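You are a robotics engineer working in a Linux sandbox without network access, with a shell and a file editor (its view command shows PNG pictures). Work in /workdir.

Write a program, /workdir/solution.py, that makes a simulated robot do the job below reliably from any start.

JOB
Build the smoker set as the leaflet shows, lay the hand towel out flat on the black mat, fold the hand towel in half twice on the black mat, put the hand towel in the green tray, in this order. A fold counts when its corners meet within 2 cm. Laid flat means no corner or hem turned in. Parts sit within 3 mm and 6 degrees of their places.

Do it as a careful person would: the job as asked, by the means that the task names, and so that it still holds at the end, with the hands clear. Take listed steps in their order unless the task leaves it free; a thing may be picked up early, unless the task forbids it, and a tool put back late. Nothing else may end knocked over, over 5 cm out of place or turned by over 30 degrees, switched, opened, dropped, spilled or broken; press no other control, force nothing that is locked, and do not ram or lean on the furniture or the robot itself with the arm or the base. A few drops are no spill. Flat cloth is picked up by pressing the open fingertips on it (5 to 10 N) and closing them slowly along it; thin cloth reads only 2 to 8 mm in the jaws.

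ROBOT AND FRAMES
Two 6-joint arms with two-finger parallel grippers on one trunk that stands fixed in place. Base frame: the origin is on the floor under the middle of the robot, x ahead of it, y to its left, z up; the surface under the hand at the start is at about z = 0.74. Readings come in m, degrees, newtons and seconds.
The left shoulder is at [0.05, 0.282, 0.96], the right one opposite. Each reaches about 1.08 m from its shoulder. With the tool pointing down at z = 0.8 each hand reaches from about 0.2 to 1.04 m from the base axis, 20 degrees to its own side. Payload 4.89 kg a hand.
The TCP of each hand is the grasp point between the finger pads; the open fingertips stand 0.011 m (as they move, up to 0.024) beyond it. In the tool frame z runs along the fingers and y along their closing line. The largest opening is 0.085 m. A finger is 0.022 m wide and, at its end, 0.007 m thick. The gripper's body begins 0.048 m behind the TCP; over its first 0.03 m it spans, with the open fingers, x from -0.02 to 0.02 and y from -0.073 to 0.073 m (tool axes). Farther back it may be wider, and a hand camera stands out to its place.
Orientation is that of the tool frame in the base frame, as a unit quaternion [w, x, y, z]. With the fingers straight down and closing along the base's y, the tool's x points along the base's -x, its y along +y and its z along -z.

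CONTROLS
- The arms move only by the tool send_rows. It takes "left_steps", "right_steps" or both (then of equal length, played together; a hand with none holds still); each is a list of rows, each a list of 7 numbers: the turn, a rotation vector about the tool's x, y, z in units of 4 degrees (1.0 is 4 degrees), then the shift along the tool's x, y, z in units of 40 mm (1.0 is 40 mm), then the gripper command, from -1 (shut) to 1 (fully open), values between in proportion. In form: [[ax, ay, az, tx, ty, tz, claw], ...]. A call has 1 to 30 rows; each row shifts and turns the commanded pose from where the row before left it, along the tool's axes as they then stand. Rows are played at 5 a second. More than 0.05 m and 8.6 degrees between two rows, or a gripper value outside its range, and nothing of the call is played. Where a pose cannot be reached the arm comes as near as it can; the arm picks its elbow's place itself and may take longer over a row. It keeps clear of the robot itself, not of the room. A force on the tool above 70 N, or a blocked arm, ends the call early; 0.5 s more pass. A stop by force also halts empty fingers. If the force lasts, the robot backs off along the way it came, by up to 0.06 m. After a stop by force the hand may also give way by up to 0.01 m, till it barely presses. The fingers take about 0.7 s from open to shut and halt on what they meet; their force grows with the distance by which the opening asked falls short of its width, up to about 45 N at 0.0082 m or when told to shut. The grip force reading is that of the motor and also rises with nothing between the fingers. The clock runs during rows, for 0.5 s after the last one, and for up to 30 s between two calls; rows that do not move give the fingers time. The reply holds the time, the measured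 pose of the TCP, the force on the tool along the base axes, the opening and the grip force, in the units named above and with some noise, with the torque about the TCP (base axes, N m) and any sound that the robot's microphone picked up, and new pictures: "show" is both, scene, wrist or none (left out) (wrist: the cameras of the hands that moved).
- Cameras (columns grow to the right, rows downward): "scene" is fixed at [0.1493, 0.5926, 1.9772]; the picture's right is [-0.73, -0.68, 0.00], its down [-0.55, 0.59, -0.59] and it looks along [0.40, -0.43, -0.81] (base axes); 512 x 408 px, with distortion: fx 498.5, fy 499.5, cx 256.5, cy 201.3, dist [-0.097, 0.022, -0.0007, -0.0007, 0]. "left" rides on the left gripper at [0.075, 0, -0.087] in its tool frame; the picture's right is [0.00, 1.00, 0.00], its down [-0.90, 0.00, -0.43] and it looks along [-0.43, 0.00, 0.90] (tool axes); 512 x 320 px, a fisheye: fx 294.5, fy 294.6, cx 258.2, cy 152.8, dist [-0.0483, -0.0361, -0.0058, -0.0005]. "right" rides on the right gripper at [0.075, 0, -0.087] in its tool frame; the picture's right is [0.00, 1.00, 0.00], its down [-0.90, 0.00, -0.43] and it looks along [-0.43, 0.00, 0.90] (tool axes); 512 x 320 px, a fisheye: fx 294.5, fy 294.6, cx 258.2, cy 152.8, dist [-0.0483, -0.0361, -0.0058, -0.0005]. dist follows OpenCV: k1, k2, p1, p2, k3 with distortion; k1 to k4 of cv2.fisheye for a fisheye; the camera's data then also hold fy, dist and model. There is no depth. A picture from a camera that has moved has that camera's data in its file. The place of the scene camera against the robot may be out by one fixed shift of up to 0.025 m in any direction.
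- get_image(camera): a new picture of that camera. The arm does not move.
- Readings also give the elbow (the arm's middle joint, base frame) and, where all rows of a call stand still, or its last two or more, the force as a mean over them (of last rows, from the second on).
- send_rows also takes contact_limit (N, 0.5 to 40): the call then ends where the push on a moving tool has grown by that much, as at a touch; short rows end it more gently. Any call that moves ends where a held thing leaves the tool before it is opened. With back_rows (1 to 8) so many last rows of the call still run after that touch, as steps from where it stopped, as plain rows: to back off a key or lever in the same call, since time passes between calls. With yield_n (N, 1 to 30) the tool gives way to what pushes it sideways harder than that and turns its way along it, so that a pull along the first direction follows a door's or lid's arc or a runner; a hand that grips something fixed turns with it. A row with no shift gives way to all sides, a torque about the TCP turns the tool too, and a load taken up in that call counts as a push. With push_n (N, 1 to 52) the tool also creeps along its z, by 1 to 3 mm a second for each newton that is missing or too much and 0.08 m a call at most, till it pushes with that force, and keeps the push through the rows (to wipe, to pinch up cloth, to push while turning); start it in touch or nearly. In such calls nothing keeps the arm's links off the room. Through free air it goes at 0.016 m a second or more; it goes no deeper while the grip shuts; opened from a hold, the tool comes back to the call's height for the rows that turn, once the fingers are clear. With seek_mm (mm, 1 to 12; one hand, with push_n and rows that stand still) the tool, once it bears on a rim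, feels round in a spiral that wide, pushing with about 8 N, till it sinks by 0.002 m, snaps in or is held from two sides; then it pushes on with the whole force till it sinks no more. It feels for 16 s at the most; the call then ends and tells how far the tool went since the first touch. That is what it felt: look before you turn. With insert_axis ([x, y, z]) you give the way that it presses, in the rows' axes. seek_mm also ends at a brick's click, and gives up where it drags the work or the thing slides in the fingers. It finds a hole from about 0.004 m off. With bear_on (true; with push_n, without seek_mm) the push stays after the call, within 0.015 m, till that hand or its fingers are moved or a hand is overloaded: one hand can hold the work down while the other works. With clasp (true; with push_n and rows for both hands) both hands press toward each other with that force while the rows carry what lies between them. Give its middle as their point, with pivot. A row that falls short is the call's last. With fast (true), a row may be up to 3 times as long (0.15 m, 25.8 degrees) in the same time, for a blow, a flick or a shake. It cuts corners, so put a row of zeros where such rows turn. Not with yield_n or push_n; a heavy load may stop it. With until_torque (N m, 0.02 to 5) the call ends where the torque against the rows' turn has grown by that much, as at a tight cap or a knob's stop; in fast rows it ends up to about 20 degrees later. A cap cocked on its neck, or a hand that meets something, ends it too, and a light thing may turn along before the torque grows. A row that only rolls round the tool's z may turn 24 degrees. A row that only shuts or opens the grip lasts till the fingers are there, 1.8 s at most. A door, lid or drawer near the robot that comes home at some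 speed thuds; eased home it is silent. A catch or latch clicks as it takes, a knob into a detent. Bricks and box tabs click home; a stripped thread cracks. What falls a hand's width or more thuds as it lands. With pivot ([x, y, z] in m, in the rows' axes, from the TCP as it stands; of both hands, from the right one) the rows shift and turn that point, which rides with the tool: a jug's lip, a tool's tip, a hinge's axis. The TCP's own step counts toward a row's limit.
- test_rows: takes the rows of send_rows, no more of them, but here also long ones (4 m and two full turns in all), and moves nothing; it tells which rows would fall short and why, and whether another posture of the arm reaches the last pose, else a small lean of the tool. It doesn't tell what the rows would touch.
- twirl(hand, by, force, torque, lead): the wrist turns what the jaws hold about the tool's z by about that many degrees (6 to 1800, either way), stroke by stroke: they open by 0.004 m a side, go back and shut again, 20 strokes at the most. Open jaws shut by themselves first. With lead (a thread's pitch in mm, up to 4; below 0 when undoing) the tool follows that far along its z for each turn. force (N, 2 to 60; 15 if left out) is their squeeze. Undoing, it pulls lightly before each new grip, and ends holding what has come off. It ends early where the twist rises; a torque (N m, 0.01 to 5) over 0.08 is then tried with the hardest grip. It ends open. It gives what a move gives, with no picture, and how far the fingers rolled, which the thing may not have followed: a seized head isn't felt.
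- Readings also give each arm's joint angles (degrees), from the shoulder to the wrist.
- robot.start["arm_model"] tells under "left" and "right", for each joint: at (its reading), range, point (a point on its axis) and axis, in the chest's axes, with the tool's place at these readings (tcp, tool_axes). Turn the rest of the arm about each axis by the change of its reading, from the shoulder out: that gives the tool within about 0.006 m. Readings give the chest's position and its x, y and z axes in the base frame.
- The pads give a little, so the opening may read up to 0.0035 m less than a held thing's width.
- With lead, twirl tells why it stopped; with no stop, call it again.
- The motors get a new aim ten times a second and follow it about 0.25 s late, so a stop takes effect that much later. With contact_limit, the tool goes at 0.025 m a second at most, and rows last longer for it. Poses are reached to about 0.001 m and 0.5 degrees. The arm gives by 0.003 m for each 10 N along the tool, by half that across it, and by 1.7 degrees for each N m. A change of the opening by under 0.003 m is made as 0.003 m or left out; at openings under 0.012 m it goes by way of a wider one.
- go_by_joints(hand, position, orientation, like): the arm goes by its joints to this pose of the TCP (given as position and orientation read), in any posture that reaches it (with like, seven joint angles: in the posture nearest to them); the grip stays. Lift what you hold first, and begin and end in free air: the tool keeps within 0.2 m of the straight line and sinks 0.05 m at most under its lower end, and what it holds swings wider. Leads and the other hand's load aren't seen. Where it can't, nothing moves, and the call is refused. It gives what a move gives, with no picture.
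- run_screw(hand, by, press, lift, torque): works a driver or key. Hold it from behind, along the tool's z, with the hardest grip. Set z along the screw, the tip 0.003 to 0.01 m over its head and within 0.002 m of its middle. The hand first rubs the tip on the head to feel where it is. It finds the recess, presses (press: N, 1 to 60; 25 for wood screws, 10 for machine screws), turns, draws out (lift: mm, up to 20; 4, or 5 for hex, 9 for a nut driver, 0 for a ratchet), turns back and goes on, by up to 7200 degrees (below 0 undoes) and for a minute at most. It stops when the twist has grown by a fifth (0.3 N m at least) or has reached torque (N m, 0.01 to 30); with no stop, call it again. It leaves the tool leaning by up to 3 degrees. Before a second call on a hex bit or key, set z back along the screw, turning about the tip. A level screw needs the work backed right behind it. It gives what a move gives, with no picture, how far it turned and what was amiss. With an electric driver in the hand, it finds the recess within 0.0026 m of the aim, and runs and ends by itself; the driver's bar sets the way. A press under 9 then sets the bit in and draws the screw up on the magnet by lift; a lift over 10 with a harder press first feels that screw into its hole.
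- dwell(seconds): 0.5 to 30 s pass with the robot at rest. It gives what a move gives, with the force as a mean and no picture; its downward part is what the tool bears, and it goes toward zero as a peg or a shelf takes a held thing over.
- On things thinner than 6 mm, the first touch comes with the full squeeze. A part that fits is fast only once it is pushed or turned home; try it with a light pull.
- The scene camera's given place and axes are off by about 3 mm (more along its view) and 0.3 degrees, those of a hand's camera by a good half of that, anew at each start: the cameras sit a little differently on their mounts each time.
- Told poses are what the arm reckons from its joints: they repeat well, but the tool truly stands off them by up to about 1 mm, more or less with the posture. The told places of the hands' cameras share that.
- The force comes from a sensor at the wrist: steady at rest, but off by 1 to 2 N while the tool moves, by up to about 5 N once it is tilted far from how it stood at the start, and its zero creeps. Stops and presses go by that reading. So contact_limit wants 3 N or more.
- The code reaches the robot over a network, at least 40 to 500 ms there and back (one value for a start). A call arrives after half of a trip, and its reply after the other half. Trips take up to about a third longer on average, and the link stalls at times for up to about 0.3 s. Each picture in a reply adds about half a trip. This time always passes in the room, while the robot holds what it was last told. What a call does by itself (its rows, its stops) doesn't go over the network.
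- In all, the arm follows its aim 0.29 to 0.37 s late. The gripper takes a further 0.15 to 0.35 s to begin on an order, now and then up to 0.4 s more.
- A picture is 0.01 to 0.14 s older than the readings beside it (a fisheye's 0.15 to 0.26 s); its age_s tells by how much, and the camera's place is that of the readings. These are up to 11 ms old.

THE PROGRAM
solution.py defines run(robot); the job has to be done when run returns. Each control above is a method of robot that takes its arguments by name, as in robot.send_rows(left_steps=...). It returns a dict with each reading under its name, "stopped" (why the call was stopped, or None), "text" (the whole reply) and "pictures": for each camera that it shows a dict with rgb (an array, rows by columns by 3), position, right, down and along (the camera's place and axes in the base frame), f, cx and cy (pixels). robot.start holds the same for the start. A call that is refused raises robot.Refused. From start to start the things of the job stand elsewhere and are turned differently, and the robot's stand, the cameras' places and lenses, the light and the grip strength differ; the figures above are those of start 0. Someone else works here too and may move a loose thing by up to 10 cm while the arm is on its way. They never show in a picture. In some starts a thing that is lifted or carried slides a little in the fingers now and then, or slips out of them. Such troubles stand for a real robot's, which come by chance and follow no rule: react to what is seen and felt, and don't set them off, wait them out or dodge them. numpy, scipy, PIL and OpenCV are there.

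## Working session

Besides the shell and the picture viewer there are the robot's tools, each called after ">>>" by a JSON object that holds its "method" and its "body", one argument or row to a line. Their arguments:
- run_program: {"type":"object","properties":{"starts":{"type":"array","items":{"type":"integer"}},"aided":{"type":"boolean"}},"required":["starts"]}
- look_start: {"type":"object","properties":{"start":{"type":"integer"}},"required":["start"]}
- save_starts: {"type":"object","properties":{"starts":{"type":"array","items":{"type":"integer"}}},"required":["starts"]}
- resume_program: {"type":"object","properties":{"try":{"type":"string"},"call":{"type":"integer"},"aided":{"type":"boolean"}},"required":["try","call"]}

Start 0 reads:
time: 0.0
left_position: [0.6518, 0.2431, 0.9947]
left_orientation: [-0.001, 0.001, 1.0, 0.0]
left_wrist_force: [0.0, 0.0, 0.0]
left_wrist_torque: [0.0, 0.0, 0.0]
left_finger_gap: 0.0851
left_grip_force: 0.0
left_joint angles: [4.1, 18.1, 0.0, 90.8, 108.8, 89.9, 4.0]
left_elbow: [0.1911, 0.4042, 1.364]
right_position: [0.6731, -0.4118, 1.0793]
right_orientation: [0.001, 0.0, 1.0, -0.002]
right_wrist_force: [0.0, 0.0, 0.0]
right_wrist_torque: [0.0, 0.0, 0.0]
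right_finger_gap: 0.0851
right_grip_force: 0.1
right_joint angles: [-11.8, 14.9, 0.0, 82.3, 97.3, 90.2, -11.8]
right_elbow: [0.1682, -0.4351, 1.3709]
chest position: [-0.0001, 0.0, 0.96]
chest axes: [[1.0, -0.0002, 0.0], [0.0002, 1.0, 0.0], [0.0, 0.0, 1.0]]
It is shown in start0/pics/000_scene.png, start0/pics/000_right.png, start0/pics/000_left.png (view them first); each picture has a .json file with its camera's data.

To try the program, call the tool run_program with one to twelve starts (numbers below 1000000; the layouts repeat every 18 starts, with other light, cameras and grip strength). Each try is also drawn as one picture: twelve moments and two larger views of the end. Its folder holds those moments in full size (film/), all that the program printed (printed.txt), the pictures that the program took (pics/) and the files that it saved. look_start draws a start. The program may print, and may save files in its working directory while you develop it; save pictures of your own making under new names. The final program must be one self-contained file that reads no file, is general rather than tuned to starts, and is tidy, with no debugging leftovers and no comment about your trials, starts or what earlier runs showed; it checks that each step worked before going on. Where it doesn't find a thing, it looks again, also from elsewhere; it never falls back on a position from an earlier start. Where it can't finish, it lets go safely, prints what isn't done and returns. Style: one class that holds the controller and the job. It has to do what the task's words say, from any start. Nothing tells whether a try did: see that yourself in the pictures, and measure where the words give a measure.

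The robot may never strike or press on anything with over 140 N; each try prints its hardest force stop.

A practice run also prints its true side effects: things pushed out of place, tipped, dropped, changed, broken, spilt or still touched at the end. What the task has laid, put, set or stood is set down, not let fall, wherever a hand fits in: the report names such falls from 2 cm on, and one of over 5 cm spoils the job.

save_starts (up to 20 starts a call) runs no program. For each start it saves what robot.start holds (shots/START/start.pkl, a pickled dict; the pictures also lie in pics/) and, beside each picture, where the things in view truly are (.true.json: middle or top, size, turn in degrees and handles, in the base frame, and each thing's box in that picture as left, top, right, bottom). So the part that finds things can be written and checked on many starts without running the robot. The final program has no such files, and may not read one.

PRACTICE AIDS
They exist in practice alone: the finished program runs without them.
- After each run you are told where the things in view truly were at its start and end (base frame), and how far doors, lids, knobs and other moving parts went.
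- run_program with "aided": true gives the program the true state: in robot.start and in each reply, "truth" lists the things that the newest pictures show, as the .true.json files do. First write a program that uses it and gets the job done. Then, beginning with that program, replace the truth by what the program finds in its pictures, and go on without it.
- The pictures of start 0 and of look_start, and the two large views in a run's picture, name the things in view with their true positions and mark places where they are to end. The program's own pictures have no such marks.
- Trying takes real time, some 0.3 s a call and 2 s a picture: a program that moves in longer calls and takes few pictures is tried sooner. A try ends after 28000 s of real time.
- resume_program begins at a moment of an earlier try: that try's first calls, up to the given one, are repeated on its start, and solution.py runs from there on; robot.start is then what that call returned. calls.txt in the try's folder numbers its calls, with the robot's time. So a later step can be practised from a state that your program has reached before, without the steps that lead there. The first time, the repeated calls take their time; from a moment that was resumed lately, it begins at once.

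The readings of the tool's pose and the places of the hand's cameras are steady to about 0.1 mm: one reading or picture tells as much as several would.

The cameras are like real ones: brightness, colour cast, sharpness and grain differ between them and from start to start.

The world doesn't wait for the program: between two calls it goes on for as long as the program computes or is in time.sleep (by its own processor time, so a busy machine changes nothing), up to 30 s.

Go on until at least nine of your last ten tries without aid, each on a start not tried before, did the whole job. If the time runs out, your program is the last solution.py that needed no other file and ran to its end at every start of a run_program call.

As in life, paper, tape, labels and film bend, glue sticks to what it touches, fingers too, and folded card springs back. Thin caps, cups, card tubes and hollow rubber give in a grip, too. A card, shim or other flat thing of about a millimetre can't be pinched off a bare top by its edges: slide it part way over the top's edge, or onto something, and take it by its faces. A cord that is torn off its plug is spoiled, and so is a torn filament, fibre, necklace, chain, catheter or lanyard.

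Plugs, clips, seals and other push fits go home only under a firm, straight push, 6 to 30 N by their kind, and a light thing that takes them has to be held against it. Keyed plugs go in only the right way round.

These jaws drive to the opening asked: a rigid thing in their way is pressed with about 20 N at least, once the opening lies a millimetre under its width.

```bash
cd /workdir; ls -laR . | head -100; nproc; free -g; python3 -c "import cv2, numpy, scipy; print(cv2.__version__, numpy.__version__, scipy.__version__)"; pip list 2>/dev/null
```

```text
.:
total 16
drwxr-xr-x  4 agent agent 4096 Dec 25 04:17 .
drwxr-xr-x 22 root  root  4096 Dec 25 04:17 ..
drwxr-xr-x  2 agent agent 4096 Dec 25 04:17 pics
drwxr-xr-x  3 agent agent 4096 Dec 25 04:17 start0

./pics:
total 8
drwxr-xr-x 2 agent agent 4096 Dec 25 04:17 .
drwxr-xr-x 4 agent agent 4096 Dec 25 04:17 ..

./start0:
total 12
drwxr-xr-x 3 agent agent 4096 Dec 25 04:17 .
drwxr-xr-x 4 agent agent 4096 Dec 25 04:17 ..
drwxr-xr-x 2 agent agent 4096 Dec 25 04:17 pics

./start0/pics:
total 792
drwxr-xr-x 2 agent agent   4096 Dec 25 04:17 .
drwxr-xr-x 3 agent agent   4096 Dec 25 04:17 ..
-rw-r--r-- 1 agent agent    272 Jan  1  1970 000_left.json
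-rw-r--r-- 1 agent agent 235356 Jan  1  1970 000_left.png
-rw-r--r-- 1 agent agent    277 Jan  1  1970 000_right.json
-rw-r--r-- 1 agent agent 238277 Jan  1  1970 000_right.png
-rw-r--r-- 1 agent agent    276 Jan  1  1970 000_scene.json
-rw-r--r-- 1 agent agent 308157 Jan  1  1970 000_scene.png
2
               total        used        free      shared  buff/cache   available
Mem:               3           0           3           0           0           3
Swap:              0           0           0
4.12.0 2.3.5 1.16.1
```

View /workdir/start0/pics/000_scene.png

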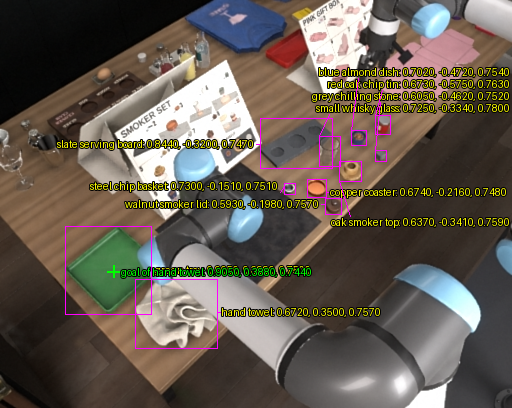

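View /workdir/start0/pics/000_right.png

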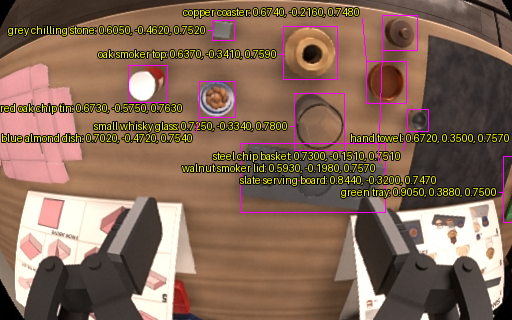

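View /workdir/start0/pics/000_left.png

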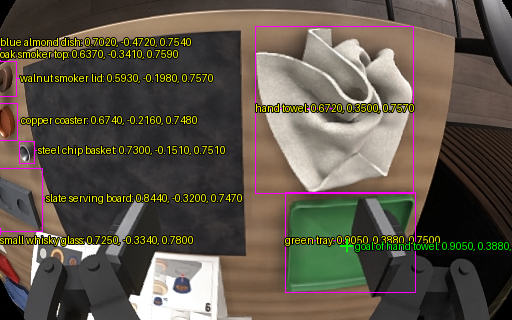

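>>> {"method": "save_starts", "body": {
  "starts": [0,1,2,3,4,5,6,7,8,9,10,11,12,13,14,15,16,17]
}}

```text
shots/0: start.pkl, pics/000_scene.true.json, pics/000_right.true.json, pics/000_left.true.json
shots/1: start.pkl, pics/000_scene.true.json, pics/000_right.true.json, pics/000_left.true.json
shots/2: start.pkl, pics/000_scene.true.json, pics/000_right.true.json, pics/000_left.true.json
shots/3: start.pkl, pics/000_scene.true.json, pics/000_right.true.json, pics/000_left.true.json
shots/4: start.pkl, pics/000_scene.true.json, pics/000_right.true.json, pics/000_left.true.json
shots/5: start.pkl, pics/000_scene.true.json, pics/000_right.true.json, pics/000_left.true.json
shots/6: start.pkl, pics/000_scene.true.json, pics/000_right.true.json, pics/000_left.true.json
shots/7: start.pkl, pics/000_scene.true.json, pics/000_right.true.json, pics/000_left.true.json
shots/8: start.pkl, pics/000_scene.true.json, pics/000_right.true.json, pics/000_left.true.json
shots/9: start.pkl, pics/000_scene.true.json, pics/000_right.true.json, pics/000_left.true.json
shots/10: start.pkl, pics/000_scene.true.json, pics/000_right.true.json, pics/000_left.true.json
shots/11: start.pkl, pics/000_scene.true.json, pics/000_right.true.json, pics/000_left.true.json
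shots/12: start.pkl, pics/000_scene.true.json, pics/000_right.true.json, pics/000_left.true.json
shots/13: start.pkl, pics/000_scene.true.json, pics/000_right.true.json, pics/000_left.true.json
shots/14: start.pkl, pics/000_scene.true.json, pics/000_right.true.json, pics/000_left.true.json
shots/15: start.pkl, pics/000_scene.true.json, pics/000_right.true.json, pics/000_left.true.json
shots/16: start.pkl, pics/000_scene.true.json, pics/000_right.true.json, pics/000_left.true.json
shots/17: start.pkl, pics/000_scene.true.json, pics/000_right.true.json, pics/000_left.true.json
```

```bash
cd /workdir; ls shots/0 shots/0/pics; cat shots/0/pics/000_scene.true.json; echo; python3 -c "
import pickle
d=pickle.load(open('shots/0/start.pkl','rb'))
for k,v in d.items():
    if k=='pictures':
        for c,p in v.items():
            print(c,{a:(b if a!='rgb' else b.shape) for a,b in p.items()})
    else: print(k,':',v)
"
```

```text
shots/0:
pics
start.pkl

shots/0/pics:
000_left.json
000_left.png
000_left.true.json
000_right.json
000_right.png
000_right.true.json
000_scene.json
000_scene.png
000_scene.true.json
{"time_s": 0.0, "things": [{"name": "slate serving board", "centre": [0.844, -0.32, 0.747], "size": [0.236, 0.09, 0.015], "yaw": -100.0, "tilt": 0, "foot_top_z": [0.74, 0.755], "box": [260, 118, 332, 168]}, {"name": "copper coaster", "centre": [0.674, -0.216, 0.748], "size": [0.059, 0.059, 0.016], "yaw": 95.0, "tilt": 0, "foot_top_z": [0.74, 0.756], "box": [307, 179, 326, 197]}, {"name": "small whisky glass", "centre": [0.725, -0.334, 0.78], "size": [0.062, 0.062, 0.08], "yaw": -87.0, "tilt": 0, "foot_top_z": [0.74, 0.82], "box": [319, 136, 340, 166]}, {"name": "grey chilling stone", "centre": [0.605, -0.462, 0.752], "size": [0.024, 0.024, 0.024], "yaw": -10.0, "tilt": 0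, "foot_top_z": [0.74, 0.764], "box": [375, 150, 386, 161]}, {"name": "oak smoker top", "centre": [0.637, -0.341, 0.759], "size": [0.072, 0.07, 0.038], "yaw": -89.0, "tilt": 0, "foot_top_z": [0.74, 0.778], "box": [339, 161, 361, 181]}, {"name": "steel chip basket", "centre": [0.73, -0.151, 0.751], "size": [0.033, 0.033, 0.023], "yaw": -5.0, "tilt": 0, "foot_top_z": [0.74, 0.763], "box": [284, 183, 295, 194]}, {"name": "walnut smoker lid", "centre": [0.593, -0.198, 0.757], "size": [0.045, 0.044, 0.034], "yaw": 5.0, "tilt": 0, "foot_top_z": [0.74, 0.774], "box": [325, 198, 341, 214]}, {"name": "red oak chip tin", "centre": [0.673, -0.575, 0.763], "size": [0.043, 0.043, 0.047], "yaw": 80.0, "tilt": 0, "foot_top_z": [0.74, 0.787], "box": [375, 115, 390, 134]}, {"name": "blue almond dish", "centre": [0.702, -0.472, 0.754], "size": [0.05, 0.05, 0.028], "yaw": -74.0, "tilt": 0, "foot_top_z": [0.74, 0.768], "box": [351, 130, 366, 145]}, {"name": "hand towel", "centre": [0.672, 0.35, 0.757], "corners": [[0.784, 0.312, 0.76], [0.756, 0.427, 0.748], [0.6, 0.407, 0.746], [0.612, 0.242, 0.75]], "top_z": 0.805, "own_corners": [[0.653, 0.395, 0.743], [0.581, 0.327, 0.745], [0.612, 0.242, 0.75], [0.725, 0.366, 0.769]], "lies_open": 0.41, "box": [135, 279, 217, 348]}, {"name": "black mat", "top": [0.755, 0.045, 0.742], "size": [0.356, 0.336], "yaw": -90.0}, {"name": "tray", "top": [0.905, 0.388, 0.744], "size": [0.187, 0.187], "yaw": -88.0}, {"name": "green tray", "centre": [0.905, 0.388, 0.75], "size": [0.195, 0.195, 0.02], "yaw": -88.0, "tilt": 0, "foot_top_z": [0.74, 0.76], "box": [65, 226, 151, 314]}]}
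stopped : None
text : time: 0.0
left_position: [0.6518, 0.2431, 0.9947]
left_orientation: [-0.001, 0.001, 1.0, 0.0]
left_wrist_force: [0.0, 0.0, 0.0]
left_wrist_torque: [0.0, 0.0, 0.0]
left_finger_gap: 0.0851
left_grip_force: 0.0
left_joint angles: [4.1, 18.1, 0.0, 90.8, 108.8, 89.9, 4.0]
left_elbow: [0.1911, 0.4042, 1.364]
right_position: [0.6731, -0.4118, 1.0793]
right_orientation: [0.001, 0.0, 1.0, -0.002]
right_wrist_force: [0.0, 0.0, 0.0]
right_wrist_torque: [0.0, 0.0, 0.0]
right_finger_gap: 0.0851
right_grip_force: 0.1
right_joint angles: [-11.8, 14.9, 0.0, 82.3, 97.3, 90.2, -11.8]
right_elbow: [0.1682, -0.4351, 1.3709]
chest position: [-0.0001, 0.0, 0.96]
chest axes: [[1.0, -0.0002, 0.0], [0.0002, 1.0, 0.0], [0.0, 0.0, 1.0]]
time : 0.0
left_position : [0.6518, 0.2431, 0.9947]
left_orientation : [-0.001, 0.001, 1.0, 0.0]
left_wrist_force : [0.0, 0.0, 0.0]
left_wrist_torque : [0.0, 0.0, 0.0]
left_finger_gap : 0.0851
left_grip_force : 0.0
left_joint angles : [4.1, 18.1, 0.0, 90.8, 108.8, 89.9, 4.0]
left_elbow : [0.1911, 0.4042, 1.364]
right_position : [0.6731, -0.4118, 1.0793]
right_orientation : [0.001, 0.0, 1.0, -0.002]
right_wrist_force : [0.0, 0.0, 0.0]
right_wrist_torque : [0.0, 0.0, 0.0]
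right_finger_gap : 0.0851
right_grip_force : 0.1
right_joint angles : [-11.8, 14.9, 0.0, 82.3, 97.3, 90.2, -11.8]
right_elbow : [0.1682, -0.4351, 1.3709]
chest position : [-0.0001, 0.0, 0.96]
chest axes : [[1.0, -0.0002, 0.0], [0.0002, 1.0, 0.0], [0.0, 0.0, 1.0]]
scene {'position': array([0.1493, 0.5926, 1.9772]), 'right': array([-0.7303, -0.6831,  0.    ]), 'down': array([-0.5505,  0.5886, -0.592 ]), 'along': array([ 0.4044, -0.4324, -0.8059]), 'f': 498.5, 'cx': 256.5, 'cy': 201.3, 'fy': 499.5, 'dist': array([-0.097 ,  0.022 , -0.0007, -0.0007,  0.    ]), 'model': 'radial', 'age_s': 0.022, 'rgb': (408, 512, 3)}
right {'position': array([ 0.5983, -0.4121,  1.1657]), 'right': array([-9.0e-04,  1.0e+00, -4.4e-03]), 'down': array([0.9022, 0.0027, 0.4313]), 'along': array([ 0.4313, -0.0036, -0.9022]), 'f': 294.5, 'cx': 258.2, 'cy': 152.8, 'fy': 294.6, 'dist': array([-0.0483, -0.0361, -0.0058, -0.0005]), 'model': 'fisheye', 'age_s': 0.211, 'rgb': (320, 512, 3)}
left {'position': array([0.576 , 0.2445, 1.0821]), 'right': array([ 3.e-04,  1.e+00, -2.e-03]), 'down': array([9.031e-01, 6.000e-04, 4.293e-01]), 'along': array([ 0.4293, -0.002 , -0.9031]), 'f': 294.5, 'cx': 258.2, 'cy': 152.8, 'fy': 294.6, 'dist': array([-0.0483, -0.0361, -0.0058, -0.0005]), 'model': 'fisheye', 'age_s': 0.191, 'rgb': (320, 512, 3)}
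arm_model : {'left': {'at': [4.07, 18.1, 0.0, 90.8, 108.85, 89.95, 3.99], 'range': [[-170.0, 170.0], [-95.0, 112.0], [0.0, 0.0], [2.0, 164.0], [-66.0, 273.0], [-170.0, 170.0], [-175.0, 175.0]], 'point': [[0.06, 0.42, 0.0], [0.0502, 0.2823, 0.0], [0.0502, 0.2823, 0.0], [0.1912, 0.4036, 0.404], [0.5611, 0.3773, 0.277], [0.5521, 0.2506, 0.277], [0.6518, 0.2435, 0.1769]], 'axis': [[0.0, 0.0, -1.0], [0.071, 0.9975, 0.0], [0.0, 0.0, 0.0], [0.071, 0.9975, 0.0], [-0.071, -0.9975, 0.0], [0.9975, -0.071, -0.0009], [0.001, 0.0008, 1.0]], 'slides': [False, False, False, False, False, False, False], 'tcp': [0.6516, 0.2433, 0.0348], 'tool_axes': [[-1.0, 0.0014, 0.001], [0.0014, 1.0, -0.0008], [-0.001, -0.0008, -1.0]]}, 'right': {'at': [-11.77, 14.9, 0.0, 82.33, 97.33, 90.17, -11.77], 'range': [[-170.0, 170.0], [-95.0, 112.0], [0.0, 0.0], [2.0, 164.0], [-66.0, 273.0], [-170.0, 170.0], [-175.0, 175.0]], 'point': [[0.06, -0.42, 0.0], [0.0882, -0.2849, 0.0], [0.0882, -0.2849, 0.0], [0.1684, -0.4354, 0.4107], [0.5491, -0.5147, 0.3614], [0.575, -0.3904, 0.3614], [0.673, -0.4111, 0.2616]], 'axis': [[0.0, 0.0, 1.0], [0.204, 0.979, 0.0], [0.0, 0.0, 0.0], [0.204, 0.979, 0.0], [-0.204, -0.979, 0.0], [-0.979, 0.204, -0.0018], [0.0012, -0.0033, -1.0]], 'slides': [False, False, False, False, False, False, False], 'tcp': [0.6732, -0.4116, 0.1195], 'tool_axes': [[-1.0, 0.0, -0.0012], [0.0, 1.0, -0.0033], [0.0012, -0.0033, -1.0]]}}
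```

```bash
cd /workdir; mkdir -p tools view; cat > tools/montage.py <<'E'
import sys, cv2, numpy as np
def montage(files, out, cols=3, scale=1.0, label=True):
    ims=[]
    for f in files:
        im=cv2.imread(f) if isinstance(f,str) else f
        if scale!=1: im=cv2.resize(im,None,fx=scale,fy=scale,interpolation=cv2.INTER_CUBIC if scale>1 else cv2.INTER_AREA)
        if label and isinstance(f,str):
            im=im.copy(); t='/'.join(f.split('/')[-3:])
            cv2.putText(im,t,(3,12),0,0.4,(0,255,255),1)
        ims.append(im)
    h=max(i.shape[0] for i in ims); w=max(i.shape[1] for i in ims)
    rows=(len(ims)+cols-1)//cols
    M=np.zeros((rows*h,cols*w,3),np.uint8)
    for k,i in enumerate(ims):
        M[(k//cols)*h:(k//cols)*h+i.shape[0],(k%cols)*w:(k%cols)*w+i.shape[1]]=i
    cv2.imwrite(out,M)
if __name__=='__main__':
    montage(sys.argv[4:],sys.argv[1],int(sys.argv[2]),float(sys.argv[3]))
E
python3 tools/montage.py view/a.png 3 1 shots/{0..8}/pics/000_scene.png; python3 tools/montage.py view/b.png 3 1 shots/{9..17}/pics/000_scene.png
```

```text
(no output)
```

View /workdir/view/a.png

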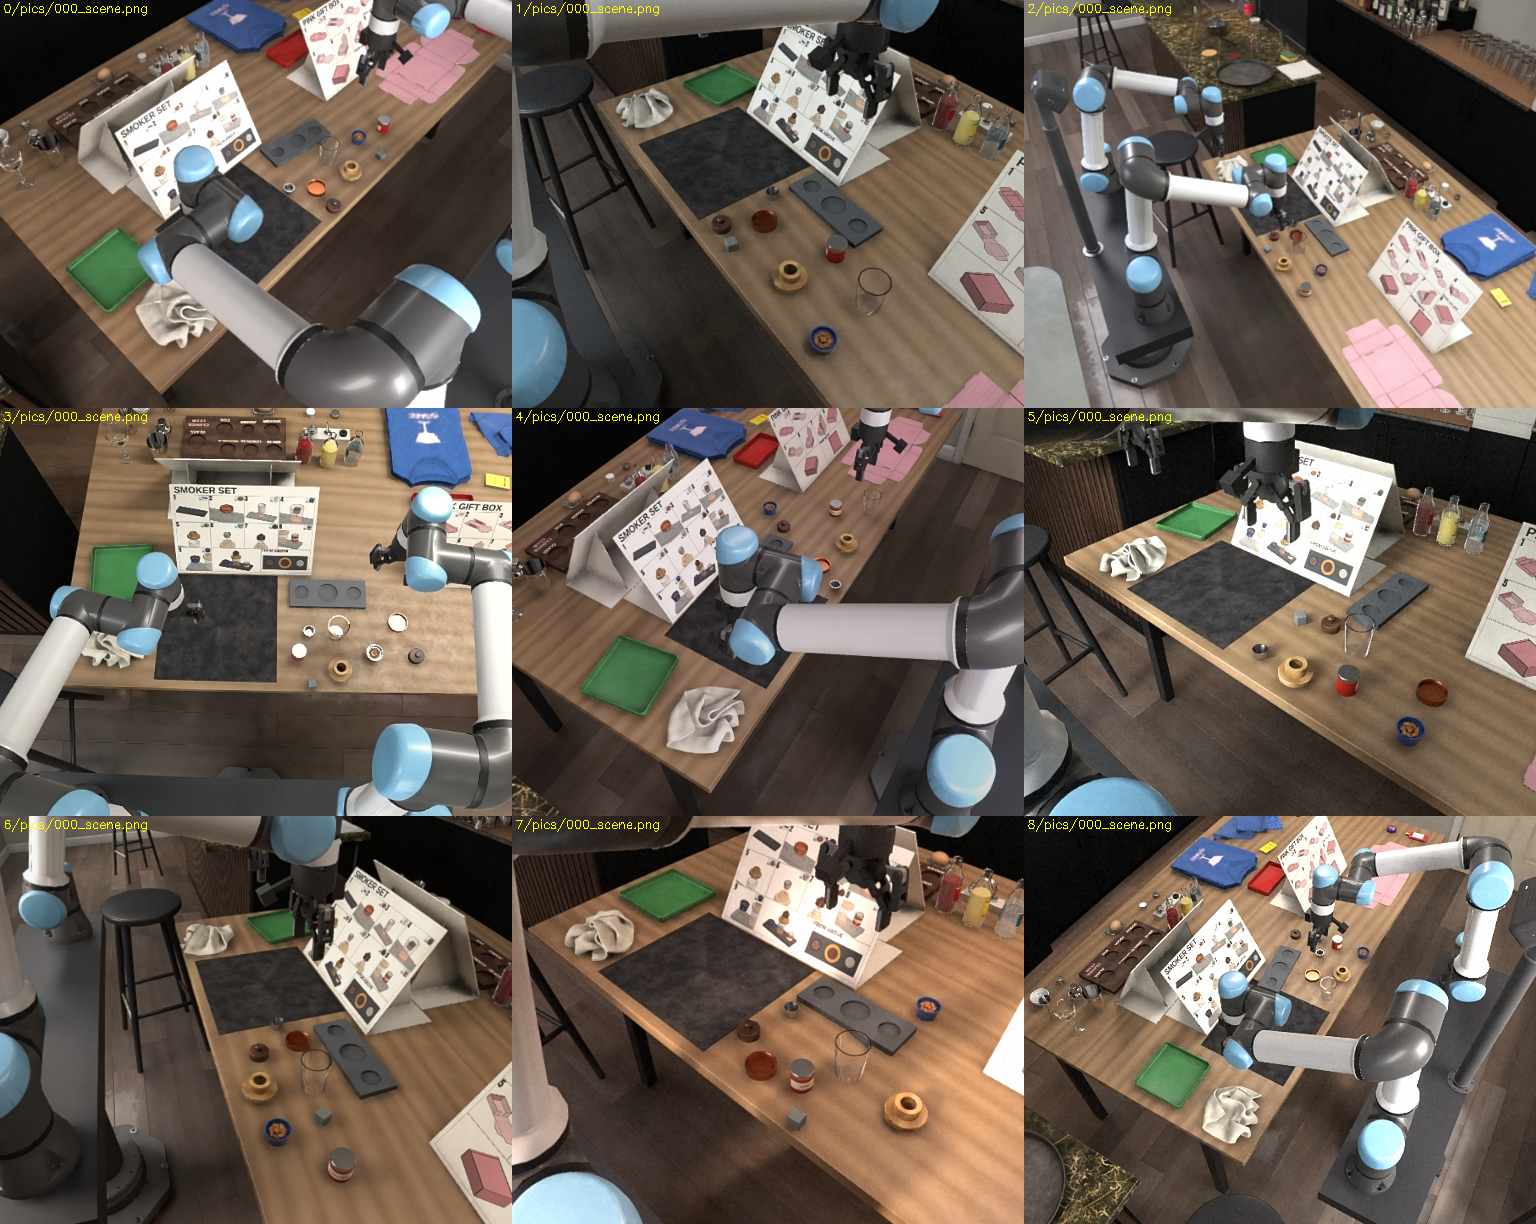

